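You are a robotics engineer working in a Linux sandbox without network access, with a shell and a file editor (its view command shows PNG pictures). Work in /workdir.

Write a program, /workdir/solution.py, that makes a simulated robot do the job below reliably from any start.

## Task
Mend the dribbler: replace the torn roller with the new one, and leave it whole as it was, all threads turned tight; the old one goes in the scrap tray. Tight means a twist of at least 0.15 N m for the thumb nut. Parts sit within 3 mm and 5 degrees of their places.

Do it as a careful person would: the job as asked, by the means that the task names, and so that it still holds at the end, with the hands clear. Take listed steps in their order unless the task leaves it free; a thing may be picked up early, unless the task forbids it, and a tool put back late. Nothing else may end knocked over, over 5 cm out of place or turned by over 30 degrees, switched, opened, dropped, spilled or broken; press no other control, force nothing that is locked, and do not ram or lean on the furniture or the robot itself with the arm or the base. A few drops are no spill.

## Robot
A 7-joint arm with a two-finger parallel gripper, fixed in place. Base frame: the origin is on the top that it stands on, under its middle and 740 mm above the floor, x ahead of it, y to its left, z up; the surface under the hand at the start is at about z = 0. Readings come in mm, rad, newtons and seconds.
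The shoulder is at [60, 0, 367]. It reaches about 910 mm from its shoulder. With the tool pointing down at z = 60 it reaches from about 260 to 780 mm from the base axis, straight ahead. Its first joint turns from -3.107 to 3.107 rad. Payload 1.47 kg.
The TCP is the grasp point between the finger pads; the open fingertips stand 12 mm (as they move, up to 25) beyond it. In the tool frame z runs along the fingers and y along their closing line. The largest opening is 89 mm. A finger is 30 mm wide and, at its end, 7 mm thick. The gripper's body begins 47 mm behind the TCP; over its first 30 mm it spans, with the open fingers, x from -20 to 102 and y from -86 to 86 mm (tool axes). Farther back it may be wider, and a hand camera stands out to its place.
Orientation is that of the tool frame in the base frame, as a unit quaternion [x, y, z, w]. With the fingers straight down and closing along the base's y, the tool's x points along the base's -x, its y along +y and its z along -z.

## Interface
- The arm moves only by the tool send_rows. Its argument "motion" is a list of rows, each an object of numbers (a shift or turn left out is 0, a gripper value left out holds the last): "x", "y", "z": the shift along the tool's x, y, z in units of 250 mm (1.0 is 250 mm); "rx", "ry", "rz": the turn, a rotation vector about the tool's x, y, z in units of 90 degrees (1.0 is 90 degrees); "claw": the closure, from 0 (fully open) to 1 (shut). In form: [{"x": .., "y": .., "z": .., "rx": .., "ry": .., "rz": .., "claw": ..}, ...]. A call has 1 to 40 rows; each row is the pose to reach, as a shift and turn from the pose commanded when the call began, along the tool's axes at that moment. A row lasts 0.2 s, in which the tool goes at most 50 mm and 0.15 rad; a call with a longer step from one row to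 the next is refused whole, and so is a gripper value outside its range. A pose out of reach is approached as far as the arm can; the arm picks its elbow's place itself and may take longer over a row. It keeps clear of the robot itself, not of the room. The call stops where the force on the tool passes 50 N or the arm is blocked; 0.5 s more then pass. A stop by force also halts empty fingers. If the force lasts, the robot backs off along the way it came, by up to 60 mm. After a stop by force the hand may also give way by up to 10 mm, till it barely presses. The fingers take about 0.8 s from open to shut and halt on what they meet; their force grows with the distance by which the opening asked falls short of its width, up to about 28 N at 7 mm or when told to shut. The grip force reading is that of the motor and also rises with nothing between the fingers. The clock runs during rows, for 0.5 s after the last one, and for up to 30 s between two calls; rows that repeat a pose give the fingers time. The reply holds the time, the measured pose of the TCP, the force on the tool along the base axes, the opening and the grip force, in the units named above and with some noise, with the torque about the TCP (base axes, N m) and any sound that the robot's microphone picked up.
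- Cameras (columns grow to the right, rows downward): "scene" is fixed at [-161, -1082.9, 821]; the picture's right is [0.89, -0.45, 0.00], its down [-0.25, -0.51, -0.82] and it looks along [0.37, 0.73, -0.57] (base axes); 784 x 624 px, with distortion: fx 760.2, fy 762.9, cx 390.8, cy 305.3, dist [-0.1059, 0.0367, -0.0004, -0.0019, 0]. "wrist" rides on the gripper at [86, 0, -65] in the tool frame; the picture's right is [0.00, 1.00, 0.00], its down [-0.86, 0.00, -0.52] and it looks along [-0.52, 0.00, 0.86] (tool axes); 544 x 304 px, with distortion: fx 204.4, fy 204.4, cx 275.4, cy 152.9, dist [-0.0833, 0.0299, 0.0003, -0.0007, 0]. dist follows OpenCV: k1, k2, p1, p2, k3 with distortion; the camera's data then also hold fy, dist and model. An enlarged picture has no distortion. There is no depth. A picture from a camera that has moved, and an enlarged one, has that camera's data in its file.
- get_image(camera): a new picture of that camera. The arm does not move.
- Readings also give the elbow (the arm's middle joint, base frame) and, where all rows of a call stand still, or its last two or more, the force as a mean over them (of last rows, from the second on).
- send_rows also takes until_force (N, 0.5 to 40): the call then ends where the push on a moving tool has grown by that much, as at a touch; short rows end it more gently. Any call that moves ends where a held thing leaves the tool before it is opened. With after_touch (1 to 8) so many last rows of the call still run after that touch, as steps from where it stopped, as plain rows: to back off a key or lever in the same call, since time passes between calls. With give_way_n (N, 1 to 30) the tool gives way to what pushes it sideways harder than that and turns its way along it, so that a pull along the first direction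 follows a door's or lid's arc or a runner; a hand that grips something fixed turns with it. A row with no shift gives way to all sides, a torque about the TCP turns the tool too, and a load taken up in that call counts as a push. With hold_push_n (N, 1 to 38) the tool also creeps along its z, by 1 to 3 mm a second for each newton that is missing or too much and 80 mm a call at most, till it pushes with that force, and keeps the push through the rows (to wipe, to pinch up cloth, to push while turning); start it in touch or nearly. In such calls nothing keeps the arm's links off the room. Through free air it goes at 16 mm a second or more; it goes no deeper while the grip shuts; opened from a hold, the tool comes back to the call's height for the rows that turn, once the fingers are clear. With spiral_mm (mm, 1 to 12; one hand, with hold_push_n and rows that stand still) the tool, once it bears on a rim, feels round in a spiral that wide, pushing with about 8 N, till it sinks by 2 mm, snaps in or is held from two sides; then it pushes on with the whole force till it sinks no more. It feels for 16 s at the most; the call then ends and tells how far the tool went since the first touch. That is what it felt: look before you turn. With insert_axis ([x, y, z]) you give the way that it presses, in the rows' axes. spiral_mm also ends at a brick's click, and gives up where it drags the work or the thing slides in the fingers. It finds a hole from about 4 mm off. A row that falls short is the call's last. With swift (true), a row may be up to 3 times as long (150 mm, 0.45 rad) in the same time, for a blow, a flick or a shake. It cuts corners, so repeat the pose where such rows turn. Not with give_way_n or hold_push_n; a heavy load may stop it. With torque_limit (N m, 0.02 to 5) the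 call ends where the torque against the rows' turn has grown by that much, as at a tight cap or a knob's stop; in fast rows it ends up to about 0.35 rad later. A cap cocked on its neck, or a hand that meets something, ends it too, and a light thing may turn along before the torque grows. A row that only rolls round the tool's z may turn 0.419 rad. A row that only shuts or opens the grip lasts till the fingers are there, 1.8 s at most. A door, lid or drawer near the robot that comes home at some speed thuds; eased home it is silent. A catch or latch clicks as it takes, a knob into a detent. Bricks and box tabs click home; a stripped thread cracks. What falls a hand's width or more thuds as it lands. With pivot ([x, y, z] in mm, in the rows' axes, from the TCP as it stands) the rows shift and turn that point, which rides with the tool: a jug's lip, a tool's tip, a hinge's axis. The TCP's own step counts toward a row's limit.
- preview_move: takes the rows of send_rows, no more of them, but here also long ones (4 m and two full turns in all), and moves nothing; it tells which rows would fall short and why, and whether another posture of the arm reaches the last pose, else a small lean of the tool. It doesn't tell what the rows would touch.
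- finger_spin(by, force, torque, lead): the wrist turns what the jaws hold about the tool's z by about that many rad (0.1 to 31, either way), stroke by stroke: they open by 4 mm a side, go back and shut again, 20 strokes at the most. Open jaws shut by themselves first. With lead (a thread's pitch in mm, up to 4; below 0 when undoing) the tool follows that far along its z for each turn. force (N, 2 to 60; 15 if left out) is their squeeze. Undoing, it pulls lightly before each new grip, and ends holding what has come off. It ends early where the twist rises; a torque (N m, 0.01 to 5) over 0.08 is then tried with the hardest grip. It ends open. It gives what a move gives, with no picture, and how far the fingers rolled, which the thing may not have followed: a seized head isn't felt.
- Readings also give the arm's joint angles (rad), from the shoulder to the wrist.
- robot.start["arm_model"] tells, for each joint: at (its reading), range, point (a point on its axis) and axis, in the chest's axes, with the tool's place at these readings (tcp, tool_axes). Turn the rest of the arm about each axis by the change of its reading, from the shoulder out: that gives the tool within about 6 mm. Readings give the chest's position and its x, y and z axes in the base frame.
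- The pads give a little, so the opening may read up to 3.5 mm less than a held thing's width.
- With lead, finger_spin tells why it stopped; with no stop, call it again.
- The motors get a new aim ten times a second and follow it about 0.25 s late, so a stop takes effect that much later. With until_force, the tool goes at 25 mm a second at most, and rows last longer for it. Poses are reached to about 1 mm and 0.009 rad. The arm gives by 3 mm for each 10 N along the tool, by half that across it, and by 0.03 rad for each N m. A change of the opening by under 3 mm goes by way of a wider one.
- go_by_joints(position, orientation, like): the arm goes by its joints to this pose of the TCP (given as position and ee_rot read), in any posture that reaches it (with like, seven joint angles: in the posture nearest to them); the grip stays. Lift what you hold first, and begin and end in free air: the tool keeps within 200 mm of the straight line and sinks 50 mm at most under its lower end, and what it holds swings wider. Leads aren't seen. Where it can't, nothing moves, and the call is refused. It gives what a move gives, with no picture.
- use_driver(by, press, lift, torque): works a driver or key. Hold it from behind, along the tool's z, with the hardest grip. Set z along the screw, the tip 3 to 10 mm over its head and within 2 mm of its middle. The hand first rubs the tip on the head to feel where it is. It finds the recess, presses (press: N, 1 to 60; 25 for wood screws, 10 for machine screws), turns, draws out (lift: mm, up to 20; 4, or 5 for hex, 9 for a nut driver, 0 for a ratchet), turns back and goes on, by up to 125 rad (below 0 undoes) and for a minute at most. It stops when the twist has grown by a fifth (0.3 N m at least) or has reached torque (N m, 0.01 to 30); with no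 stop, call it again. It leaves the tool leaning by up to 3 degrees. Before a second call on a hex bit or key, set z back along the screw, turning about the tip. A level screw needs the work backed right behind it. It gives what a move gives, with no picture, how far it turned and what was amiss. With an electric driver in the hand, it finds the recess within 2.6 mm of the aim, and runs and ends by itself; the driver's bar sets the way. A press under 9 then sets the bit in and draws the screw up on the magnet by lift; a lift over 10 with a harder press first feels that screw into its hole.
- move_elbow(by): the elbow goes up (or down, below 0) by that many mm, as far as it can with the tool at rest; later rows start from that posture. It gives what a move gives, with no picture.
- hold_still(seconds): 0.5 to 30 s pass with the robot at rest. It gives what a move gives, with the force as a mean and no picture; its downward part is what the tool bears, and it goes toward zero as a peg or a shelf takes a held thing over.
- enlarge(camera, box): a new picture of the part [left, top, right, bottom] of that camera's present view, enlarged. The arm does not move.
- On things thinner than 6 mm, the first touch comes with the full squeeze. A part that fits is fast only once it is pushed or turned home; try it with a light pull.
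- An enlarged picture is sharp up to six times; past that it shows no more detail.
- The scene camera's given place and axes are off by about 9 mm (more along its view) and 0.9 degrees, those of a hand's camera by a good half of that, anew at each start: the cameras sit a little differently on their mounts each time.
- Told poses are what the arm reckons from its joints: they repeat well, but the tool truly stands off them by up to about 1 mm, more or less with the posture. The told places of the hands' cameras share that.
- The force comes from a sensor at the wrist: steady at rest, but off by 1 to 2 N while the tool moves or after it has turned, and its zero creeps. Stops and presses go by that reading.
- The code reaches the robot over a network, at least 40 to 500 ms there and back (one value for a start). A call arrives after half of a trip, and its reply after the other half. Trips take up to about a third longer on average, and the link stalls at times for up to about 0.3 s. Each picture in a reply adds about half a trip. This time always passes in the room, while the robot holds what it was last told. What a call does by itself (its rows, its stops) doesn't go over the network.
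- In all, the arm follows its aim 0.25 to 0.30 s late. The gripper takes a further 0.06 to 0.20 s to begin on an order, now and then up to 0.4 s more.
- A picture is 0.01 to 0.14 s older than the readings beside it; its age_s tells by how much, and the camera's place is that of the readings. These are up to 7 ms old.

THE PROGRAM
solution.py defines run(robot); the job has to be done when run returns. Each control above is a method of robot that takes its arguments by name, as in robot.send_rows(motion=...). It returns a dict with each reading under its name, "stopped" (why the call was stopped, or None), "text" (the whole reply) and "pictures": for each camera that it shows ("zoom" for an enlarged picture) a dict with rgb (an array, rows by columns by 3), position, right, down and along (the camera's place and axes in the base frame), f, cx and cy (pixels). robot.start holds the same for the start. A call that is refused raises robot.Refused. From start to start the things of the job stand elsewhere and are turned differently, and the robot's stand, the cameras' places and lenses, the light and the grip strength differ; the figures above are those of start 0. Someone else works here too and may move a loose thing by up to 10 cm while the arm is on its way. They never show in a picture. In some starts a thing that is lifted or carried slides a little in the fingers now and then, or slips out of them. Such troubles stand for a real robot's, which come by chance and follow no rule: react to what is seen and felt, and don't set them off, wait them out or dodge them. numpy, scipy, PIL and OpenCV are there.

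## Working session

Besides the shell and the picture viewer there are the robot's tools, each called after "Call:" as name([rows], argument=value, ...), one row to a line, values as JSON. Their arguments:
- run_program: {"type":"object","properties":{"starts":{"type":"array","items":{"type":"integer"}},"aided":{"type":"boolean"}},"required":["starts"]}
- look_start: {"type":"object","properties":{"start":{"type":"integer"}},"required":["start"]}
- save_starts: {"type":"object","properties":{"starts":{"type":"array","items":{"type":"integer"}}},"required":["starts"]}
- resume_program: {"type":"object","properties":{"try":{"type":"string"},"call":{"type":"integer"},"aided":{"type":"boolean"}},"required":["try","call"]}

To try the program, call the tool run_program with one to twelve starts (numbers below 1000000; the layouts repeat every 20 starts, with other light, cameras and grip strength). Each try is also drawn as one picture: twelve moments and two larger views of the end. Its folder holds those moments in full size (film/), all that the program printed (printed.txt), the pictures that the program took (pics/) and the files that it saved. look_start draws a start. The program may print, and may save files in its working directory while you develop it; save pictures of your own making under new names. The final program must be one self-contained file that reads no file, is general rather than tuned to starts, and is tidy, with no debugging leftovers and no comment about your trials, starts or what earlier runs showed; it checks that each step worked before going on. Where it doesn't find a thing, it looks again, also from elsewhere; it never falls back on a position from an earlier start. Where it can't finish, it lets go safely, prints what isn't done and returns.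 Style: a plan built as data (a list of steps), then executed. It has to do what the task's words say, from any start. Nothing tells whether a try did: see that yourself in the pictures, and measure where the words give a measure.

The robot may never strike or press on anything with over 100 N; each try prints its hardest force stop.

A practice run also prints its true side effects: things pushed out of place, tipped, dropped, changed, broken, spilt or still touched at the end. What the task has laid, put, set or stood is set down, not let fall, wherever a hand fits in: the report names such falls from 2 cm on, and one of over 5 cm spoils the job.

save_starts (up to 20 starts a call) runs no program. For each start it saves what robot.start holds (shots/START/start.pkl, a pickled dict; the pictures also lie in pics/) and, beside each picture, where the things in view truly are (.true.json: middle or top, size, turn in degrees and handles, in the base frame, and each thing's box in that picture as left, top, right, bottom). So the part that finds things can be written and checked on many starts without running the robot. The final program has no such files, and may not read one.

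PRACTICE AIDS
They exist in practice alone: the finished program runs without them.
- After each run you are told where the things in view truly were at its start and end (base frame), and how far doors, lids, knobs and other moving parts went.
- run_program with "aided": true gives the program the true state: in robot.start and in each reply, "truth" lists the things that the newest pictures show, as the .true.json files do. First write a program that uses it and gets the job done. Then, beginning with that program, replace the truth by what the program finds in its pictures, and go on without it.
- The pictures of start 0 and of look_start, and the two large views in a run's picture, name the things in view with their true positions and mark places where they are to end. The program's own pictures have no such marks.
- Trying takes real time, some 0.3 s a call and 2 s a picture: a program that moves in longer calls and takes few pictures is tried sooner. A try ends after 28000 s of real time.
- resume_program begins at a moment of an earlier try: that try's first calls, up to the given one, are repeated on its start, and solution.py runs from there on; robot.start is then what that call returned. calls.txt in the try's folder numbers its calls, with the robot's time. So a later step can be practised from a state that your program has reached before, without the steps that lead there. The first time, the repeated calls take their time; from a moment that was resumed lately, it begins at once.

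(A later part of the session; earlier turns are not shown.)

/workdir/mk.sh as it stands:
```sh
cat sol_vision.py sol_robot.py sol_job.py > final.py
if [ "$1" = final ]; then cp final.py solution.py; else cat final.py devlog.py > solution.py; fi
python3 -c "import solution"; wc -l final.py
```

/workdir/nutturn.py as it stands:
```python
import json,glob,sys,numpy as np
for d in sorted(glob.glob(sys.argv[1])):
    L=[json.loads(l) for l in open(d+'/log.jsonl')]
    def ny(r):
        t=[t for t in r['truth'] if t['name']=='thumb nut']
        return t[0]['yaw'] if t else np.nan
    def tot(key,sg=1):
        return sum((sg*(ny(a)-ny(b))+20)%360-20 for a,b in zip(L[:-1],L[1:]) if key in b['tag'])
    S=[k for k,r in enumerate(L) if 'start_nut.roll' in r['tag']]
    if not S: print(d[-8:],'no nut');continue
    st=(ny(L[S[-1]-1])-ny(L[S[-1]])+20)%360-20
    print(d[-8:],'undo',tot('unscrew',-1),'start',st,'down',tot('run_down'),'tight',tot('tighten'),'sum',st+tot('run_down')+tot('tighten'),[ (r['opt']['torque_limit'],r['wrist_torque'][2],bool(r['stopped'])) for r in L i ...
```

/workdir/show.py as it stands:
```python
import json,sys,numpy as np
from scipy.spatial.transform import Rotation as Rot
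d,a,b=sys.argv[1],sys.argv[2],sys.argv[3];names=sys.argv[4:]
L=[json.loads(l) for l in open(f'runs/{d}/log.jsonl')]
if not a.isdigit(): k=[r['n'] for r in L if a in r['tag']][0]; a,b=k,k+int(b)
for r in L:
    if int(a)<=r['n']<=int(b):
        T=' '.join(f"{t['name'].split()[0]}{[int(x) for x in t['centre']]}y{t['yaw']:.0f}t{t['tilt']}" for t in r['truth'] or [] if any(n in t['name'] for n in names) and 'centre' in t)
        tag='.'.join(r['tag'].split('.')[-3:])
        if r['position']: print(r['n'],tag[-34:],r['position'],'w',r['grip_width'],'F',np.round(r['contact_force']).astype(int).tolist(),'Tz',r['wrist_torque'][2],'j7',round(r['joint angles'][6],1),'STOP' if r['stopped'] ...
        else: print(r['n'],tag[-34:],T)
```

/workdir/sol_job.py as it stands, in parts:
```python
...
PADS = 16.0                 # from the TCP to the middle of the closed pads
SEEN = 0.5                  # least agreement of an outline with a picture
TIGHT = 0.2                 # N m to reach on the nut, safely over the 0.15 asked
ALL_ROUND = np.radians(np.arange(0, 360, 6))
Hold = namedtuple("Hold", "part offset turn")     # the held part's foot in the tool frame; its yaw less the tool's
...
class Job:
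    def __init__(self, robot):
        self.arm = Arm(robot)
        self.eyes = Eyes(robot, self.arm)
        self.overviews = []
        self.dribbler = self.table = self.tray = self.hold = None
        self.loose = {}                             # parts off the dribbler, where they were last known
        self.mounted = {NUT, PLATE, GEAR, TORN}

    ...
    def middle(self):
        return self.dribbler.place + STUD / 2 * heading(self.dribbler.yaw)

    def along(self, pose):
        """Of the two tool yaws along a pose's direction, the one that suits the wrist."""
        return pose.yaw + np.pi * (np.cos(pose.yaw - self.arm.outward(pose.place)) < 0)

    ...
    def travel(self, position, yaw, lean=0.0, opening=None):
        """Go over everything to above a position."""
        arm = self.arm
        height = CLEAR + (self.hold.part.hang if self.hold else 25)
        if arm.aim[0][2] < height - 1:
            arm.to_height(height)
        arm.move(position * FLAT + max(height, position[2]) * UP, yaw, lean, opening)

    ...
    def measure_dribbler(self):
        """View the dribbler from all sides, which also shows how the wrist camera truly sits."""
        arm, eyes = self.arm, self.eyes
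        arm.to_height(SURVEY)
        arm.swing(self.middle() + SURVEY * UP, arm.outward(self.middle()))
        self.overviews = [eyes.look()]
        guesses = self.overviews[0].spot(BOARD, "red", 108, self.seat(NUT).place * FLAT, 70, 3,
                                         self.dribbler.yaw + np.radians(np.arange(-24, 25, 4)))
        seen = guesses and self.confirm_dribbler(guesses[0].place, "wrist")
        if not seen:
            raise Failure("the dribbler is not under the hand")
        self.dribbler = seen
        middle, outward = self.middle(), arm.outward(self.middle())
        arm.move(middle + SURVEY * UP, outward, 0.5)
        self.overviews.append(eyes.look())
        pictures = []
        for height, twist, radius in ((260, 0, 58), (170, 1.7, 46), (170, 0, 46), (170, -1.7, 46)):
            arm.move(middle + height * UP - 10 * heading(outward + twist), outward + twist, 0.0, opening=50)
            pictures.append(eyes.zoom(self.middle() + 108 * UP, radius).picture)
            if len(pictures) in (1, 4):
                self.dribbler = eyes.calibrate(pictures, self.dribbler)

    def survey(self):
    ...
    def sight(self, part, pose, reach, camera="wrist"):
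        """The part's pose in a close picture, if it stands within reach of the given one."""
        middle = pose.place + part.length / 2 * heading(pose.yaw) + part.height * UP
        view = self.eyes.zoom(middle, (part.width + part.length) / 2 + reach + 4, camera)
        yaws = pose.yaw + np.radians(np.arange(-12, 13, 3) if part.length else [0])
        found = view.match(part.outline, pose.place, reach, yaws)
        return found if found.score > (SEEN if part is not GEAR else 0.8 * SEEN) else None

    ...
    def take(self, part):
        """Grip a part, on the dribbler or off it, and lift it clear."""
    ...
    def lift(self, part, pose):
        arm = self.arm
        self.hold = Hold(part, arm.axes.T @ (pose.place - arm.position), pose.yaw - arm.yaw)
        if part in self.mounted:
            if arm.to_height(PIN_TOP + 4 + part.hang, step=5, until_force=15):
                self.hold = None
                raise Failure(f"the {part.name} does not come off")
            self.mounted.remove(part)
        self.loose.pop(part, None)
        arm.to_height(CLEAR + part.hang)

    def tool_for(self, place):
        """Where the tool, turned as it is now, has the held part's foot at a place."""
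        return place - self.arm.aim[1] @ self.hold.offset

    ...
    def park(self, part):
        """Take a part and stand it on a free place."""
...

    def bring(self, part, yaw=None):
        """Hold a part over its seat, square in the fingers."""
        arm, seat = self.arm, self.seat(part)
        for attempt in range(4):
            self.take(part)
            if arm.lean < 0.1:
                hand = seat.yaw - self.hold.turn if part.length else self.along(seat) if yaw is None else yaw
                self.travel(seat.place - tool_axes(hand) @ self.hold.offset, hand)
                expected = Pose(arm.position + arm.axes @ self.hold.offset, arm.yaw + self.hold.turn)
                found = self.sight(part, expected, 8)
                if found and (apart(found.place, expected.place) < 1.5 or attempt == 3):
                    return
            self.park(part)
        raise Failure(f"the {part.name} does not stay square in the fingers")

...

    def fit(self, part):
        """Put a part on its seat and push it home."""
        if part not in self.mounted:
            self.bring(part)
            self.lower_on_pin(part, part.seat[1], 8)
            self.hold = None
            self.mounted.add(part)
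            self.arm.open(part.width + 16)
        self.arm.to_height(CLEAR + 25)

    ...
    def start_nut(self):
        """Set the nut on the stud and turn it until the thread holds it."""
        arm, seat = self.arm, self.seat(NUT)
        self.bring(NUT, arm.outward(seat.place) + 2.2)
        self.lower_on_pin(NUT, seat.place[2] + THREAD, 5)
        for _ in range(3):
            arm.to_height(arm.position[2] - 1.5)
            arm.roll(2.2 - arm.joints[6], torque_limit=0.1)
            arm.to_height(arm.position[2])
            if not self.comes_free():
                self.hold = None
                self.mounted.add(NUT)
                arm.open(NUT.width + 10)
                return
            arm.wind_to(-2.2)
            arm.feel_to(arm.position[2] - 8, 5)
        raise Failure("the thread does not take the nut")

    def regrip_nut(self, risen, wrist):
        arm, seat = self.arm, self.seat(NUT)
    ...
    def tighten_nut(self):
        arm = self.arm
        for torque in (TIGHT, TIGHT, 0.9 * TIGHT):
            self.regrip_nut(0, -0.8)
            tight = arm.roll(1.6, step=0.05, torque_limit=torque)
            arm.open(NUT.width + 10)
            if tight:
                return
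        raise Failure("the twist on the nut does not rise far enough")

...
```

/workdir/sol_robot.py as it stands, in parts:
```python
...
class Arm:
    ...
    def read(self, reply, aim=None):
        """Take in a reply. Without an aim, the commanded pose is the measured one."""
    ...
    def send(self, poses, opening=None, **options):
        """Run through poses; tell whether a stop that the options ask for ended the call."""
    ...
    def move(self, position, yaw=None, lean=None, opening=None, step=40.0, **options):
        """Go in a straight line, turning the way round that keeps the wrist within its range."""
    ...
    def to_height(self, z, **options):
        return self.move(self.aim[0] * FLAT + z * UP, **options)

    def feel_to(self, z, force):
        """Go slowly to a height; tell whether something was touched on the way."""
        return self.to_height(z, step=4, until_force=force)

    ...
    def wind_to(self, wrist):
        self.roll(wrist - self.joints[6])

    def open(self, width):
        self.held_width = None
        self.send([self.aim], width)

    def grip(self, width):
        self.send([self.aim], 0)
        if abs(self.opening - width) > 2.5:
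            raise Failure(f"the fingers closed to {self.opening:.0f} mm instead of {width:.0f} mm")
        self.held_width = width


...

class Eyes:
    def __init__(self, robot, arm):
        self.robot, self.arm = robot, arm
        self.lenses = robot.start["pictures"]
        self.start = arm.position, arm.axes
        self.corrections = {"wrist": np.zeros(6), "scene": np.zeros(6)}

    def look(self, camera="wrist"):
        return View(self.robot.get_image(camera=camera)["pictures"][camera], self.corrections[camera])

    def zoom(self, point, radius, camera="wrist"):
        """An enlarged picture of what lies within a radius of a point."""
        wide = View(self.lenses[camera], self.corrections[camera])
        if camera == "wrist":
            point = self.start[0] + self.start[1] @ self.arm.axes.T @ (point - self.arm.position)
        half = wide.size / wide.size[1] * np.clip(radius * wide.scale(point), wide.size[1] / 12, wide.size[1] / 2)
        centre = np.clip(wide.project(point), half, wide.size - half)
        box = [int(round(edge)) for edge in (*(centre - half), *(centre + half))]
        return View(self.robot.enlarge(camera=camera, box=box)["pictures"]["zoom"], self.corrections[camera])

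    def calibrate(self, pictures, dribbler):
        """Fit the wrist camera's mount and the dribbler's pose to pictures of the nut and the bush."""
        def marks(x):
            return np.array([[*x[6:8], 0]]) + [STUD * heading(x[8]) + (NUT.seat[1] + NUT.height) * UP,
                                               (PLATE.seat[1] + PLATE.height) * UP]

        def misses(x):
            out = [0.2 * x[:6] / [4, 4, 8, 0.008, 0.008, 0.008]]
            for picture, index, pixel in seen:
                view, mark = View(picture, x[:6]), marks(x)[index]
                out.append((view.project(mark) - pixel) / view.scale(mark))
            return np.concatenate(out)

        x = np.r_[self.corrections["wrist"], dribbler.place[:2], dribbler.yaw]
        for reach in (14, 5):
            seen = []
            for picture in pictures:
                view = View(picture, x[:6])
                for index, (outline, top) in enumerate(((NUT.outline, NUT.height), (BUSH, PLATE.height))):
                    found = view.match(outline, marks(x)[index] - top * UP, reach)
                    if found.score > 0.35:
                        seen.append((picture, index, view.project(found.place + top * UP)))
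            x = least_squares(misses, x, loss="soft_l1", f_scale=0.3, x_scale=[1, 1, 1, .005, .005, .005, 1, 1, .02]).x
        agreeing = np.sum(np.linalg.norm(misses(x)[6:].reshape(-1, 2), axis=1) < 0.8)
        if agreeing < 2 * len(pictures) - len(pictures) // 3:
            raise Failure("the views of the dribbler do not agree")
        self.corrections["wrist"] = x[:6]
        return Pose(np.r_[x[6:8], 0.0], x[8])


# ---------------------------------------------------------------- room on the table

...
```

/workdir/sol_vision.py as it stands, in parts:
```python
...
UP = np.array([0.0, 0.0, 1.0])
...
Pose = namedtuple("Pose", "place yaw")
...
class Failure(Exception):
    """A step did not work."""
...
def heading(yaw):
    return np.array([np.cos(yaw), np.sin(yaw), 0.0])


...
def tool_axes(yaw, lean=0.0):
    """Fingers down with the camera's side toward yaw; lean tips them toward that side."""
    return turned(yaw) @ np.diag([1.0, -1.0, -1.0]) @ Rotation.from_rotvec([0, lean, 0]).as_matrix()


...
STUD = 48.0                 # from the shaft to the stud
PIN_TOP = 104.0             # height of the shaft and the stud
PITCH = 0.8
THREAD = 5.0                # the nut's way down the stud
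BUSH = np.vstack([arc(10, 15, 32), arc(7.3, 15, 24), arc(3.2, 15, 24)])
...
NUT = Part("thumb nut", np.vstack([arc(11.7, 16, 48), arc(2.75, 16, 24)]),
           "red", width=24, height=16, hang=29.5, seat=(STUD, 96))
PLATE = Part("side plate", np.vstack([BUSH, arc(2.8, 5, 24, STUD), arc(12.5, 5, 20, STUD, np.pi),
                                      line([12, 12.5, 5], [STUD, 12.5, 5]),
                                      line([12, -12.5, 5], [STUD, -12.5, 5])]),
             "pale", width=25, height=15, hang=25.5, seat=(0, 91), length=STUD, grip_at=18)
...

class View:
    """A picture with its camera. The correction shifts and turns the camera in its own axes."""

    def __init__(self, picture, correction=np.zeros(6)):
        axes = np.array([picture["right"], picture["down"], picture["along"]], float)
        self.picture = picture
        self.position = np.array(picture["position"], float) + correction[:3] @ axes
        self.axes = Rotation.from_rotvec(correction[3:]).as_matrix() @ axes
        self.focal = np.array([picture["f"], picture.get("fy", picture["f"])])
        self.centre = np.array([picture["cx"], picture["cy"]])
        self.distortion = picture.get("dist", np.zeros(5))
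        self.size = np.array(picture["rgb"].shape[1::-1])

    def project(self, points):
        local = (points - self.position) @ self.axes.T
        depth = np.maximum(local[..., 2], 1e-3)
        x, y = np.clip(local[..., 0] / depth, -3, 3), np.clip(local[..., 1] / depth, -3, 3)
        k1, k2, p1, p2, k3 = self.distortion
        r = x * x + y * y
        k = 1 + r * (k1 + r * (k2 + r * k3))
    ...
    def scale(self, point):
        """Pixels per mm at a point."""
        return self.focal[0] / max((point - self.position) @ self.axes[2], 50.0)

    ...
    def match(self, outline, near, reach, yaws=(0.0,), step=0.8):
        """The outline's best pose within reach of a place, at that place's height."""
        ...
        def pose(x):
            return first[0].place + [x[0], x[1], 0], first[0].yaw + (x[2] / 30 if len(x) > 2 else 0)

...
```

```bash
cd /workdir; python3 - <<'E'
s=open('sol_vision.py').read()
s=s.replace('''    """A picture with its camera. The correction shifts and turns the camera in its own axes."""

    def __init__(self, picture, correction=np.zeros(6)):
        axes = np.array([picture["right"], picture["down"], picture["along"]], float)
        self.picture = picture
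        self.position = np.array(picture["position"], float) + correction[:3] @ axes
        self.axes = Rotation.from_rotvec(correction[3:]).as_matrix() @ axes
''','''    """A picture with its camera.

    The correction is a shift and a turn of the camera in its own axes, then a shift in the base frame.
    """

    def __init__(self, picture, correction):
        axes = camera_axes(picture)
        self.picture = picture
        self.position = picture["position"] + correction[:3] @ axes + correction[6:]
        self.axes = Rotation.from_rotvec(correction[3:6]).as_matrix() @ axes
''')
s=s.replace('''class View:
''','''def camera_axes(picture):
    return np.array([picture["right"], picture["down"], picture["along"]], float)


class View:
''')
open('sol_vision.py','w').write(s)
s=open('sol_robot.py').read()
a=s.index("class Eyes:");b=s.index("# ---------------------------------------------------------------- room")
s=s[:a]+'''class Eyes:
    def __init__(self, robot, arm):
        self.robot, self.arm = robot, arm
        self.lenses = robot.start["pictures"]
        self.start = arm.position, arm.axes
        self.corrections = {"wrist": np.zeros(9), "scene": np.zeros(9)}

    def look(self, camera="wrist"):
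        return View(self.robot.get_image(camera=camera)["pictures"][camera], self.corrections[camera])

    def zoom(self, point, radius, camera="wrist"):
        """An enlarged picture of what lies within a radius of a point."""
        wide = View(self.lenses[camera], self.corrections[camera])
        if camera == "wrist":
            point = self.start[0] + self.start[1] @ self.arm.axes.T @ (point - self.arm.position)
        half = wide.size / wide.size[1] * np.clip(radius * wide.scale(point), wide.size[1] / 12, wide.size[1] / 2)
        centre = np.clip(wide.project(point), half, wide.size - half)
        box = [int(round(edge)) for edge in (*(centre - half), *(centre + half))]
        return View(self.robot.enlarge(camera=camera, box=box)["pictures"]["zoom"], self.corrections[camera])

    def tie_to_arm(self, shots):
        """Find how the wrist camera's told place stands off the arm's readings, from shots at several yaws."""
        rows = np.vstack([np.c_[axes, np.eye(3, 2)] for _, _, axes in shots])
        offsets = np.concatenate([picture["position"] - position for picture, position, _ in shots])
        self.corrections["wrist"][6:8] = -np.linalg.lstsq(rows, offsets, rcond=None)[0][3:]

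    def calibrate(self, pictures, dribbler):
        """Fit the wrist camera's mount and the dribbler's pose to pictures of the nut and the bush."""
        def view(picture, x):
            return View(picture, np.r_[x[:6], self.corrections["wrist"][6:]])

        def marks(x):
            return np.array([[*x[6:8], 0]]) + [STUD * heading(x[8]) + (NUT.seat[1] + NUT.height) * UP,
                                               (PLATE.seat[1] + PLATE.height) * UP]

        def misses(x):
            out = [0.2 * x[:6] / [4, 4, 8, 0.008, 0.008, 0.008]]
            for picture, index, pixel in seen:
                camera, mark = view(picture, x), marks(x)[index]
                out.append((camera.project(mark) - pixel) / camera.scale(mark))
            return np.concatenate(out)

        x = np.r_[self.corrections["wrist"][:6], dribbler.place[:2], dribbler.yaw]
        for reach in (14, 5):
            seen = []
            for picture in pictures:
                for index, (outline, top) in enumerate(((NUT.outline, NUT.height), (BUSH, PLATE.height))):
                    found = view(picture, x).match(outline, marks(x)[index] - top * UP, reach)
                    if found.score > 0.35:
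                        seen.append((picture, index, view(picture, x).project(found.place + top * UP)))
            x = least_squares(misses, x, loss="soft_l1", f_scale=0.3,
                              x_scale=[1, 1, 1, 0.005, 0.005, 0.005, 1, 1, 0.02]).x
        agreeing = np.sum(np.linalg.norm(misses(x)[6:].reshape(-1, 2), axis=1) < 0.8)
        if agreeing < 2 * len(pictures) - len(pictures) // 3:
            raise Failure("the views of the dribbler do not agree")
        self.corrections["wrist"][:6] = x[:6]
        return Pose(np.r_[x[6:8], 0.0], x[8])


'''+s[b:]
s=s.replace('''    def grip(self, width):''','''    def rest(self):
        self.send([self.aim])

    def grip(self, width):''')
open('sol_robot.py','w').write(s)
s=open('sol_job.py').read()
s=s.replace('''        pictures = []
        for height, twist, radius in ((260, 0, 58), (170, 1.7, 46), (170, 0, 46), (170, -1.7, 46)):
            arm.move(middle + height * UP - 10 * heading(outward + twist), outward + twist, 0.0, opening=50)
            pictures.append(eyes.zoom(self.middle() + 108 * UP, radius).picture)
            if len(pictures) in (1, 4):
                self.dribbler = eyes.calibrate(pictures, self.dribbler)
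''','''        shots = []
        for height, twist, radius in ((260, 0, 58), (170, 2.0, 46), (170, 0, 46), (170, -2.0, 46)):
            arm.move(middle + height * UP - 10 * heading(outward + twist), outward + twist, 0.0, opening=50)
            arm.rest()
            shots.append((eyes.zoom(self.middle() + 108 * UP, radius).picture, arm.position, arm.axes))
            if len(shots) == 1:
                self.dribbler = eyes.calibrate([shots[0][0]], self.dribbler)
        eyes.tie_to_arm(shots)
        self.dribbler = eyes.calibrate([shot[0] for shot in shots], self.dribbler)
''')
a=s.index("    def bring(");b=s.index("    def fit(")
s=s[:a]+'''    def check_hold(self):
        """See whether the held part is still square in the fingers, and note how far it has slid down."""
        arm, (part, offset, turn) = self.arm, self.hold
        arm.rest()
        found = self.sight(part, Pose(arm.position + arm.axes @ offset, arm.yaw + turn), 10)
        if not found:
            return False
        ahead, aside, _ = arm.axes.T @ (found.place - arm.position) - offset
        if ahead > 1.2:
            # Seen from the camera's side, a part that has sunk looks shifted toward that side.
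            slide = ahead * (CAMERA[2] + part.height - offset[2]) / (offset[0] + ahead - CAMERA[0])
            self.hold = Hold(part, offset + [0, 0, slide], turn)
        return -1.5 < ahead < 7 and abs(aside) < 1.5

    def bring(self, part, yaw=None):
        """Hold a part over its seat, square in the fingers."""
        arm, seat = self.arm, self.seat(part)
        for _ in range(3):
            self.take(part)
            if not (arm.lean or self.regrip):
                hand = seat.yaw - self.hold.turn if part.length else self.along(seat) if yaw is None else yaw
                self.travel(seat.place - tool_axes(hand) @ self.hold.offset, hand)
                if self.check_hold():
                    return
            self.park(part)
        raise Failure(f"the {part.name} does not stay square in the fingers")

    def seek_bore(self, level, force):
        self.arm.send([self.arm.aim] * 3, hold_push_n=8, spiral_mm=4)
        self.arm.feel_to(level - 5, force)

    def lower_on_pin(self, part, foot, force):
        """Lower the held part over its pin until its foot is at a height, feeling for the bore if need be."""
        arm = self.arm
        level = self.tool_for(foot * UP)[2]
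        arm.to_height(self.tool_for((PIN_TOP + 7) * UP)[2])
        arm.feel_to(level - 5, force)
        for slack in (1.7, 3.0):
            if arm.position[2] > level + slack:
                self.seek_bore(level, force)
        if not -3.5 < arm.position[2] - level < 3.0:
            self.regrip = True
            raise Failure(f"the {part.name} does not go home")

'''+s[b:]
s=s.replace('''            arm.wind_to(-2.2)
            arm.feel_to(arm.position[2] - 8, 5)
        raise Failure("the thread''','''            arm.wind_to(-2.2)
            arm.feel_to(arm.position[2] - 8, 5)
            self.seek_bore(arm.position[2], 5)
        self.regrip = True
        raise Failure("the thread''')
s=s.replace("        self.overviews = []\n","        self.overviews = []\n        self.regrip = False                         # the present grip has proved bad\n")
s=s.replace("        self.hold = Hold(part, arm.axes.T @ (pose.place - arm.position), pose.yaw - arm.yaw)\n","        self.hold = Hold(part, arm.axes.T @ (pose.place - arm.position), pose.yaw - arm.yaw)\n        self.regrip = False\n")
s=s.replace("SEEN = 0.5 ","CAMERA = (86.0, 0.0, -65.0)  # the wrist camera in the tool frame\nSEEN = 0.5 ")
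s=s.replace("TIGHT = 0.2 ","TIGHT = 0.22").replace("(TIGHT, TIGHT, 0.9 * TIGHT)","(TIGHT, 0.9 * TIGHT, 0.82 * TIGHT)")
open('sol_job.py','w').write(s)
E
sed -i 's/^THREAD = 5.0 /THREAD = 4.8 /' sol_vision.py
python3 - <<'E'
# sign check of the slide formula
import numpy as np
CAM=np.array([86.,0,-65]);offset=np.array([0,0,59.]);h=56
for dz in (2,5):
    top=offset+[0,0,dz-h];t=(offset[2]-h-CAM[2])/(top[2]-CAM[2]);ahead=(CAM+t*(top-CAM))[0]
    print(dz,ahead,ahead*(CAM[2]+h-offset[2])/(offset[0]+ahead-CAM[0]))
E
sh mk.sh
```

```text
2 2.4571428571428555 1.9999999999999987
5 5.890410958904113 5.000000000000003
1030 final.py
```

Call:
run_program(starts=[101,103,106,108,111,112,113,117,124,138,139,147], aided=true)

```text
start 101: the program ran to its end; ended at 447 s after 276 calls; force stops 0; side effects: none; picture: runs/014_start101/film.png
truly, at the start (base frame, mm): new roller middle [430.0, -73.0, 28.0], turned -117.0 degrees; drive gear middle [385.0, -145.0, 84.0], turned -45.0 degrees; side plate middle [402.0, -162.0, 98.0], turned -45.0 degrees; thumb nut middle [419.0, -179.0, 104.0], turned -45.0 degrees; torn roller middle [385.0, -145.0, 49.0], turned -45.0 degrees; scrap tray top [313.0, -30.0, 4.0], turned -64.0 degrees
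truly, at the end (base frame, mm): new roller middle [385.0, -145.0, 49.0], turned 150.0 degrees; drive gear middle [386.0, -145.0, 84.0], turned -46.0 degrees; side plate middle [402.0, -162.0, 98.0], turned -45.0 degrees; thumb nut middle [419.0, -179.0, 104.0], turned 134.0 degrees; torn roller middle [313.0, -29.0, 32.0], turned -7.0 degrees; scrap tray top [313.0, -29.0, 4.0], turned -64.0 degrees; scrap tray middle [313.0, -29.0, 15.0], turned -64.0 degrees; leaflet middle [550.0, 50.0, 133.0], turned -51.0 degrees
The dribbler is mended and the torn roller is in the scrap tray.
t 447.0 calls 276

start 103: the program ran to its end; ended at 489 s after 304 calls; force stops 0; side effects: none; picture: runs/014_start103/film.png
truly, at the start (base frame, mm): new roller middle [422.0, -195.0, 28.0], turned 142.0 degrees; drive gear middle [421.0, -39.0, 84.0], turned -45.0 degrees; side plate middle [438.0, -56.0, 98.0], turned -45.0 degrees; thumb nut middle [455.0, -73.0, 104.0], turned -45.0 degrees; torn roller middle [421.0, -39.0, 49.0], turned -45.0 degrees; scrap tray top [291.0, 121.0, 4.0], turned -82.0 degrees
truly, at the end (base frame, mm): new roller middle [421.0, -39.0, 49.0], turned 126.0 degrees; drive gear middle [420.0, -38.0, 84.0], turned 36.0 degrees; side plate middle [438.0, -56.0, 98.0], turned -45.0 degrees; thumb nut middle [455.0, -73.0, 104.0], turned 120.0 degrees; torn roller middle [291.0, 121.0, 32.0], turned 28.0 degrees; scrap tray top [291.0, 121.0, 4.0], turned -82.0 degrees; leaflet middle [586.0, 158.0, 133.0], turned -47.0 degrees; scrap tray middle [291.0, 121.0, 15.0], turned -82.0 degrees
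fit the drive gear: the part slipped out of the fingers
The dribbler is mended and the torn roller is in the scrap tray.
t 489.0 calls 304

start 106: the program ran to its end; ended at 483 s after 278 calls; force stops 0; side effects: none; picture: runs/014_start106/film.png
truly, at the start (base frame, mm): new roller middle [539.0, -274.0, 28.0], turned 95.0 degrees; drive gear middle [491.0, -109.0, 84.0], turned -45.0 degrees; side plate middle [508.0, -126.0, 98.0], turned -45.0 degrees; thumb nut middle [525.0, -143.0, 104.0], turned -45.0 degrees; torn roller middle [491.0, -109.0, 49.0], turned -45.0 degrees; scrap tray top [349.0, 39.0, 4.0], turned -61.0 degrees; scrap tray middle [349.0, 39.0, 15.0], turned -61.0 degrees; leaflet middle [698.0, 42.0, 133.0], turned -49.0 degrees
truly, at the end (base frame, mm): new roller middle [491.0, -109.0, 49.0], turned 79.0 degrees; drive gear middle [491.0, -110.0, 84.0], turned -37.0 degrees; side plate middle [509.0, -126.0, 98.0], turned -45.0 degrees; thumb nut middle [525.0, -143.0, 104.0], turned 129.0 degrees; torn roller middle [349.0, 40.0, 32.0], turned 9.0 degrees; scrap tray top [349.0, 39.0, 4.0], turned -61.0 degrees; leaflet middle [698.0, 42.0, 133.0], turned -49.0 degrees; scrap tray middle [349.0, 39.0, 15.0], turned -61.0 degrees
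The dribbler is mended and the torn roller is in the scrap tray.
t 483.0 calls 278

start 108: the program ran to its end; ended at 421 s after 282 calls; force stops 0; side effects: none; picture: runs/014_start108/film.png
truly, at the start (base frame, mm): new roller middle [194.0, -470.0, 28.0], turned -135.0 degrees; drive gear middle [170.0, -325.0, 84.0], turned -90.0 degrees; side plate middle [170.0, -349.0, 98.0], turned -90.0 degrees; thumb nut middle [170.0, -373.0, 104.0], turned -90.0 degrees; torn roller middle [170.0, -325.0, 49.0], turned -90.0 degrees; scrap tray top [176.0, -166.0, 4.0], turned -79.0 degrees
truly, at the end (base frame, mm): new roller middle [170.0, -325.0, 49.0], turned -143.0 degrees; drive gear middle [170.0, -325.0, 84.0], turned -90.0 degrees; side plate middle [170.0, -349.0, 98.0], turned -90.0 degrees; thumb nut middle [170.0, -373.0, 104.0], turned 85.0 degrees; torn roller middle [191.0, -187.0, 32.0], turned -56.0 degrees; scrap tray top [175.0, -166.0, 4.0], turned -79.0 degrees; scrap tray middle [175.0, -166.0, 15.0], turned -79.0 degrees; leaflet middle [451.0, -329.0, 133.0], turned -103.0 degrees
put the torn roller in the scrap tray: the arm was stopped: stopped in row 5: the arm was blocked (arm near the robot's body); the commanded pose is now the measured one
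The dribbler is mended and the torn roller is in the scrap tray.
t 421.2 calls 282

start 111: the program ran to its end; ended at 417 s after 278 calls; force stops 0; side effects: none; picture: runs/014_start111/film.png
truly, at the start (base frame, mm): new roller middle [550.0, -344.0, 28.0], turned -107.0 degrees; drive gear middle [492.0, -180.0, 84.0], turned -45.0 degrees; side plate middle [508.0, -197.0, 98.0], turned -45.0 degrees; thumb nut middle [525.0, -214.0, 104.0], turned -45.0 degrees; torn roller middle [492.0, -180.0, 49.0], turned -45.0 degrees; scrap tray top [339.0, -146.0, 4.0], turned -49.0 degrees; leaflet middle [651.0, 58.0, 133.0], turned -58.0 degrees
truly, at the end (base frame, mm): new roller middle [492.0, -180.0, 49.0], turned -117.0 degrees; drive gear middle [491.0, -180.0, 84.0], turned -28.0 degrees; side plate middle [509.0, -197.0, 98.0], turned -45.0 degrees; thumb nut middle [525.0, -214.0, 104.0], turned 129.0 degrees; torn roller middle [340.0, -146.0, 32.0], turned -36.0 degrees; scrap tray top [339.0, -146.0, 4.0], turned -49.0 degrees; scrap tray middle [339.0, -146.0, 15.0], turned -49.0 degrees; leaflet middle [651.0, 58.0, 133.0], turned -58.0 degrees
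The dribbler is mended and the torn roller is in the scrap tray.
t 416.9 calls 278

start 112: the program ran to its end; ended at 455 s after 284 calls; force stops 0; side effects: none; picture: runs/014_start112/film.png
truly, at the start (base frame, mm): new roller middle [515.0, -347.0, 28.0], turned -136.0 degrees; drive gear middle [421.0, -251.0, 84.0], turned -45.0 degrees; side plate middle [438.0, -268.0, 98.0], turned -45.0 degrees; thumb nut middle [455.0, -285.0, 104.0], turned -45.0 degrees; torn roller middle [421.0, -251.0, 49.0], turned -45.0 degrees; scrap tray top [218.0, -231.0, 4.0], turned -29.0 degrees; leaflet middle [636.0, -185.0, 133.0], turned -40.0 degrees; scrap tray middle [218.0, -231.0, 15.0], turned -29.0 degrees
truly, at the end (base frame, mm): new roller middle [421.0, -251.0, 49.0], turned -135.0 degrees; drive gear middle [421.0, -250.0, 84.0], turned -36.0 degrees; side plate middle [438.0, -268.0, 98.0], turned -45.0 degrees; thumb nut middle [455.0, -285.0, 104.0], turned 134.0 degrees; torn roller middle [219.0, -231.0, 32.0], turned -55.0 degrees; scrap tray top [218.0, -231.0, 4.0], turned -29.0 degrees; leaflet middle [636.0, -185.0, 133.0], turned -40.0 degrees; scrap tray middle [218.0, -231.0, 15.0], turned -29.0 degrees
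The dribbler is mended and the torn roller is in the scrap tray.
t 455.1 calls 284

start 113: the program ran to its end; ended at 400 s after 274 calls; force stops 0; side effects: none; picture: runs/014_start113/film.png
truly, at the start (base frame, mm): new roller middle [611.0, -77.0, 28.0], turned 141.0 degrees; drive gear middle [491.0, -109.0, 84.0], turned -45.0 degrees; side plate middle [508.0, -126.0, 98.0], turned -45.0 degrees; thumb nut middle [525.0, -143.0, 104.0], turned -45.0 degrees; torn roller middle [491.0, -109.0, 49.0], turned -45.0 degrees; scrap tray top [364.0, -55.0, 4.0], turned -45.0 degrees; leaflet middle [693.0, 75.0, 133.0], turned -49.0 degrees; scrap tray middle [364.0, -55.0, 15.0], turned -45.0 degrees
truly, at the end (base frame, mm): new roller middle [491.0, -110.0, 49.0], turned 138.0 degrees; drive gear middle [492.0, -110.0, 84.0], turned -45.0 degrees; side plate middle [509.0, -127.0, 98.0], turned -45.0 degrees; thumb nut middle [525.0, -143.0, 104.0], turned 131.0 degrees; torn roller middle [363.0, -55.0, 32.0], turned -10.0 degrees; scrap tray top [364.0, -55.0, 4.0], turned -45.0 degrees; scrap tray middle [364.0, -55.0, 15.0], turned -45.0 degrees; leaflet middle [693.0, 75.0, 133.0], turned -49.0 degrees
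The dribbler is mended and the torn roller is in the scrap tray.
t 399.6 calls 274

start 117: the program ran to its end; ended at 321 s after 181 calls; force stops 0; side effects: roller torn is still touched; picture: runs/014_start117/film.png
truly, at the start (base frame, mm): new roller middle [320.0, -122.0, 28.0], turned -169.0 degrees; drive gear middle [456.0, -74.0, 84.0], turned -45.0 degrees; side plate middle [473.0, -91.0, 98.0], turned -45.0 degrees; thumb nut middle [490.0, -108.0, 104.0], turned -45.0 degrees; torn roller middle [456.0, -74.0, 49.0], turned -45.0 degrees; scrap tray top [343.0, 71.0, 4.0], turned -45.0 degrees; leaflet middle [567.0, 103.0, 133.0], turned -42.0 degrees; scrap tray middle [343.0, 71.0, 15.0], turned -45.0 degrees
truly, at the end (base frame, mm): new roller middle [320.0, -122.0, 28.0], turned -169.0 degrees; drive gear middle [533.0, -294.0, 7.0], turned -40.0 degrees; side plate middle [437.0, -243.0, 8.0], turned -45.0 degrees; thumb nut middle [372.0, -190.0, 8.0], turned 4.0 degrees; torn roller middle [286.0, -208.0, 32.0], turned -61.0 degrees; scrap tray top [343.0, 71.0, 4.0], turned -45.0 degrees; scrap tray middle [343.0, 71.0, 15.0], turned -45.0 degrees; leaflet middle [567.0, 103.0, 133.0], turned -42.0 degrees
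measure the dribbler: the dribbler is not under the hand
put the torn roller in the scrap tray: the part slipped out of the fingers
put the torn roller in the scrap tray: the torn roller did not come to rest at the expected height
put the torn roller in the scrap tray: the torn roller did not come to rest at the expected height
put the torn roller in the scrap tray: the torn roller did not come to rest at the expected height
let go: the torn roller did not come to rest at the expected height
Not done: put the torn roller in the scrap tray; fit the new roller; fit the drive gear; fit the side plate; start the thumb nut on its thread; run the thumb nut down; tighten the thumb nut; check the dribbler with the hand clear
t 321.1 calls 181

start 124: the program ran to its end; ended at 497 s after 274 calls; force stops 0; side effects: none; picture: runs/014_start124/film.png
truly, at the start (base frame, mm): new roller middle [468.0, 157.0, 28.0], turned -95.0 degrees; drive gear middle [325.0, 170.0, 84.0], turned 0.0 degrees; side plate middle [349.0, 170.0, 98.0], turned 0.0 degrees; thumb nut middle [373.0, 170.0, 104.0], turned 0.0 degrees; torn roller middle [325.0, 170.0, 49.0], turned 0.0 degrees; scrap tray top [196.0, 141.0, 4.0], turned 8.0 degrees; leaflet middle [325.0, 418.0, 133.0], turned -3.0 degrees
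truly, at the end (base frame, mm): new roller middle [325.0, 170.0, 49.0], turned -107.0 degrees; drive gear middle [325.0, 170.0, 84.0], turned -4.0 degrees; side plate middle [349.0, 170.0, 98.0], turned 0.0 degrees; thumb nut middle [373.0, 170.0, 104.0], turned -173.0 degrees; torn roller middle [214.0, 161.0, 32.0], turned 42.0 degrees; scrap tray top [195.0, 140.0, 4.0], turned 8.0 degrees; scrap tray middle [195.0, 140.0, 15.0], turned 8.0 degrees; leaflet middle [325.0, 418.0, 133.0], turned -3.0 degrees
The dribbler is mended and the torn roller is in the scrap tray.
t 497.1 calls 274

start 138: the program ran to its end; ended at 431 s after 276 calls; force stops 0; side effects: none; picture: runs/014_start138/film.png
truly, at the start (base frame, mm): new roller middle [341.0, -194.0, 28.0], turned 87.0 degrees; drive gear middle [385.0, -74.0, 84.0], turned -45.0 degrees; side plate middle [402.0, -91.0, 98.0], turned -45.0 degrees; thumb nut middle [419.0, -108.0, 104.0], turned -45.0 degrees; torn roller middle [385.0, -74.0, 49.0], turned -45.0 degrees; scrap tray top [216.0, 81.0, 4.0], turned -61.0 degrees; leaflet middle [517.0, 131.0, 133.0], turned -32.0 degrees; scrap tray middle [216.0, 81.0, 15.0], turned -61.0 degrees
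truly, at the end (base frame, mm): new roller middle [385.0, -74.0, 49.0], turned 77.0 degrees; drive gear middle [386.0, -74.0, 84.0], turned -28.0 degrees; side plate middle [403.0, -91.0, 98.0], turned -45.0 degrees; thumb nut middle [419.0, -108.0, 104.0], turned 135.0 degrees; torn roller middle [241.0, 95.0, 32.0], turned 28.0 degrees; scrap tray top [216.0, 81.0, 4.0], turned -61.0 degrees; leaflet middle [517.0, 131.0, 133.0], turned -32.0 degrees; scrap tray middle [216.0, 81.0, 15.0], turned -61.0 degrees
The dribbler is mended and the torn roller is in the scrap tray.
t 431.4 calls 276

start 139: the program ran to its end; ended at 501 s after 273 calls; force stops 0; side effects: none; picture: runs/014_start139/film.png
truly, at the start (base frame, mm): new roller middle [432.0, 123.0, 28.0], turned -147.0 degrees; drive gear middle [491.0, 251.0, 84.0], turned -135.0 degrees; side plate middle [474.0, 234.0, 98.0], turned -135.0 degrees; thumb nut middle [457.0, 217.0, 104.0], turned -135.0 degrees; torn roller middle [491.0, 251.0, 49.0], turned -135.0 degrees; scrap tray top [602.0, 379.0, 4.0], turned -172.0 degrees
truly, at the end (base frame, mm): new roller middle [492.0, 251.0, 49.0], turned -17.0 degrees; drive gear middle [492.0, 251.0, 84.0], turned -135.0 degrees; side plate middle [475.0, 234.0, 98.0], turned -135.0 degrees; thumb nut middle [457.0, 217.0, 104.0], turned 45.0 degrees; torn roller middle [601.0, 378.0, 32.0], turned -144.0 degrees; scrap tray top [604.0, 380.0, 4.0], turned -172.0 degrees; leaflet middle [645.0, 105.0, 133.0], turned -128.0 degrees; scrap tray middle [604.0, 380.0, 15.0], turned -172.0 degrees
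The dribbler is mended and the torn roller is in the scrap tray.
t 500.9 calls 273

start 147: the program ran to its end; ended at 407 s after 276 calls; force stops 0; side effects: none; picture: runs/014_start147/film.png
truly, at the start (base frame, mm): new roller middle [371.0, -68.0, 28.0], turned -43.0 degrees; drive gear middle [492.0, -180.0, 84.0], turned -45.0 degrees; side plate middle [508.0, -197.0, 98.0], turned -45.0 degrees; thumb nut middle [525.0, -214.0, 104.0], turned -45.0 degrees; torn roller middle [492.0, -180.0, 49.0], turned -45.0 degrees; scrap tray top [289.0, -126.0, 4.0], turned -43.0 degrees; leaflet middle [692.0, -127.0, 133.0], turned -37.0 degrees; scrap tray middle [289.0, -126.0, 15.0], turned -43.0 degrees
truly, at the end (base frame, mm): new roller middle [491.0, -180.0, 49.0], turned -75.0 degrees; drive gear middle [492.0, -180.0, 84.0], turned -45.0 degrees; side plate middle [509.0, -197.0, 98.0], turned -45.0 degrees; thumb nut middle [525.0, -214.0, 104.0], turned 127.0 degrees; torn roller middle [289.0, -125.0, 32.0], turned -29.0 degrees; scrap tray top [289.0, -126.0, 4.0], turned -43.0 degrees; leaflet middle [692.0, -127.0, 133.0], turned -37.0 degrees; scrap tray middle [289.0, -126.0, 15.0], turned -43.0 degrees
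The dribbler is mended and the torn roller is in the scrap tray.
t 406.7 calls 276
```

```bash
cd /workdir; python3 show.py 014_start117 scrap 48 torn | cut -c1-150 | grep -v "travel\|zoom" ; grep -n slipped -m1 runs/014_start103/printed.txt; python3 - <<'E'
import json
for s in (103,108):
    L=[json.loads(l) for l in open(f'runs/014_start{s}/log.jsonl')]
    for k,r in enumerate(L):
        if r['stopped'] and 'asked' not in r['stopped'] and 'sank' not in r['stopped']:
            print(s,r['n'],r['tag'],L[k-1]['position'] or L[k-2]['position'],r['position'],r['joint angles'],r['stopped'][:90],[(t['centre'],t['tilt']) for t in r['truth'] if t['name']=='drive gear'])
E
python3 nutturn.py 'runs/014_*' | cut -c1-150
```

```text
139 scrap.take.to_height [456.4, -74.0, 108.7] w 36.0 F [0, 0, 0] Tz 0.0 j7 0.7  torn[456, -74, 49]y-45t0 
140 take.feel_to.to_height [457.2, -74.0, 79.8] w 36.0 F [0, 0, 0] Tz 0.0 j7 0.7  torn[456, -74, 49]y-45t0 
141 scrap.take.grip [457.2, -74.0, 79.9] w 20.0 F [0, 0, 0] Tz -0.01 j7 0.7  torn[456, -74, 49]y-45t0 
142 take.lift.to_height [456.4, -73.9, 167.1] w 20.0 F [0, 0, 0] Tz 0.0 j7 0.6  torn[455, -74, 136]y-45t0 
143 take.lift.to_height [456.1, -73.1, 189.2] w 20.0 F [0, 0, 0] Tz 0.0 j7 0.6  torn[455, -73, 158]y-45t0 
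145 recover.open [379.1, 27.1, 264.6] w 32.0 F [0, 0, 0] Tz 0.0 j7 0.1  torn[436, -45, 40]y-27t0 
149 search.view_from_above.look torn[436, -45, 40]y-27t0
154 scrap.take.approach [428.5, -45.4, 97.0] w 36.0 F [0, 0, 0] Tz 0.01 j7 0.1  torn[436, -45, 40]y-27t0 
156 scrap.take.approach [426.4, -44.3, 96.6] w 36.0 F [0, 0, 0] Tz 0.0 j7 0.1  torn[436, -45, 40]y-27t0 
157 take.feel_to.to_height [425.8, -44.2, 57.3] w 36.0 F [0, 0, 0] Tz 0.0 j7 0.1  torn[436, -45, 40]y-27t0 
158 scrap.take.grip [425.8, -44.2, 57.3] w 20.0 F [0, 0, 0] Tz 0.0 j7 0.1  torn[436, -46, 40]y-27t0 
160 take.lift.to_height [425.6, -43.6, 187.7] w 20.0 F [0, 0, 0] Tz -0.01 j7 0.0  torn[436, -45, 170]y-27t1 
162 search.view_from_above.look torn[354, 72, 281]y-5t1
164 scrap.set_down.to_height [341.2, 67.6, 94.8] w 20.0 F [0, 0, 0] Tz 0.0 j7 0.0  torn[351, 69, 78]y-5t1 
165 set_down.feel_to.to_height [340.9, 66.4, 51.1] w 20.0 F [0, 0, 0] Tz 0.0 j7 0.3  torn[351, 68, 34]y-5t1 
166 recover.to_height [340.4, 67.7, 187.7] w 20.0 F [0, 0, 0] Tz -0.01 j7 -0.2  torn[351, 69, 170]y-5t1 
168 search.view_from_above.look torn[352, 73, 281]y-5t1
170 scrap.set_down.to_height [340.8, 66.7, 94.8] w 20.0 F [0, 0, 0] Tz 0.0 j7 0.0  torn[351, 69, 77]y-5t1 
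171 set_down.feel_to.to_height [340.8, 66.5, 51.8] w 20.0 F [0, 0, 0] Tz 0.0 j7 0.4  torn[351, 69, 35]y-5t1 
172 recover.to_height [340.3, 66.9, 187.7] w 20.0 F [0, 0, 0] Tz 0.0 j7 -0.2  torn[351, 69, 170]y-5t1 
174 search.view_from_above.look torn[352, 72, 281]y-5t1
176 scrap.set_down.to_height [340.5, 66.8, 94.9] w 20.0 F [0, 0, 0] Tz 0.0 j7 0.1  torn[351, 69, 78]y-5t1 
177 set_down.feel_to.to_height [340.4, 66.6, 51.7] w 20.0 F [0, 0, 0] Tz 0.0 j7 0.5  torn[350, 69, 35]y-5t1 
178 recover.to_height [340.2, 67.3, 187.7] w 20.0 F [0, 0, -1] Tz 0.0 j7 -0.3  torn[350, 69, 170]y-5t1 
180 give_up.set_down.to_height [279.5, -201.0, 72.8] w 20.0 F [0, 0, 0] Tz 0.01 j7 0.1  torn[287, -208, 55]y-61t0 
181 set_down.feel_to.to_height [278.3, -200.9, 48.8] w 20.0 F [0, 0, 0] Tz 0.0 j7 0.2  torn[286, -208, 32]y-61t0 
1:fit the drive gear: the part slipped out of the fingers
103 184 fit.bring.travel [428.6, -287.4, 155.4] [421.0, -71.3, 154.8] [-0.515, 0.0, 0.319, 2.623, 0.0, 0.506, 0.41] stopped in row 11: the held thing left the tool; the commanded pose is now the measured on [([424.0, -166.0, 7.0], 0)]
108 143 scrap.set_down.feel_to.to_height [192.2, -187.7, 98.6] [191.8, -187.8, 86.2] [-1.532, -0.075, 0.698, 3.07, 0.36, 0.14, -0.23] stopped in row 5: the arm was blocked (arm near the robot's body); the commanded pose is n [([-22.0, -281.0, 7.0], 0)]
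start101 undo 2373.0 start 247.0 down 1916.0 tight 20.0 sum 2183.0 [(0.22, -0.15, True)]
start103 undo 2373.0 start 249.0 down 1920.0 tight 27.0 sum 2196.0 [(0.22, -0.13, True)]
start106 undo 2371.0 start 249.0 down 1910.0 tight 20.0 sum 2179.0 [(0.22, -0.15, True)]
start108 undo 2372.0 start 247.0 down 1919.0 tight 15.0 sum 2181.0 [(0.22, -0.05, True)]
start111 undo 2374.0 start 246.0 down 1930.0 tight 6.0 sum 2182.0 [(0.22, -0.16, True)]
start112 undo 2372.0 start 250.0 down 1912.0 tight 20.0 sum 2182.0 [(0.22, -0.11, True)]
start113 undo 2371.0 start 249.0 down 1915.0 tight 17.0 sum 2181.0 [(0.22, -0.14, True)]
start117 no nut
start124 undo 2372.0 start 251.0 down 1907.0 tight 23.0 sum 2181.0 [(0.22, -0.17, True)]
start138 undo 2371.0 start 201.0 down 1967.0 tight 16.0 sum 2184.0 [(0.22, -0.04, True)]
start139 undo 2371.0 start 249.0 down 1915.0 tight 18.0 sum 2182.0 [(0.22, -0.07, True)]
start147 undo 2372.0 start 243.0 down 1929.0 tight 9.0 sum 2181.0 [(0.22, -0.13, True)]
```

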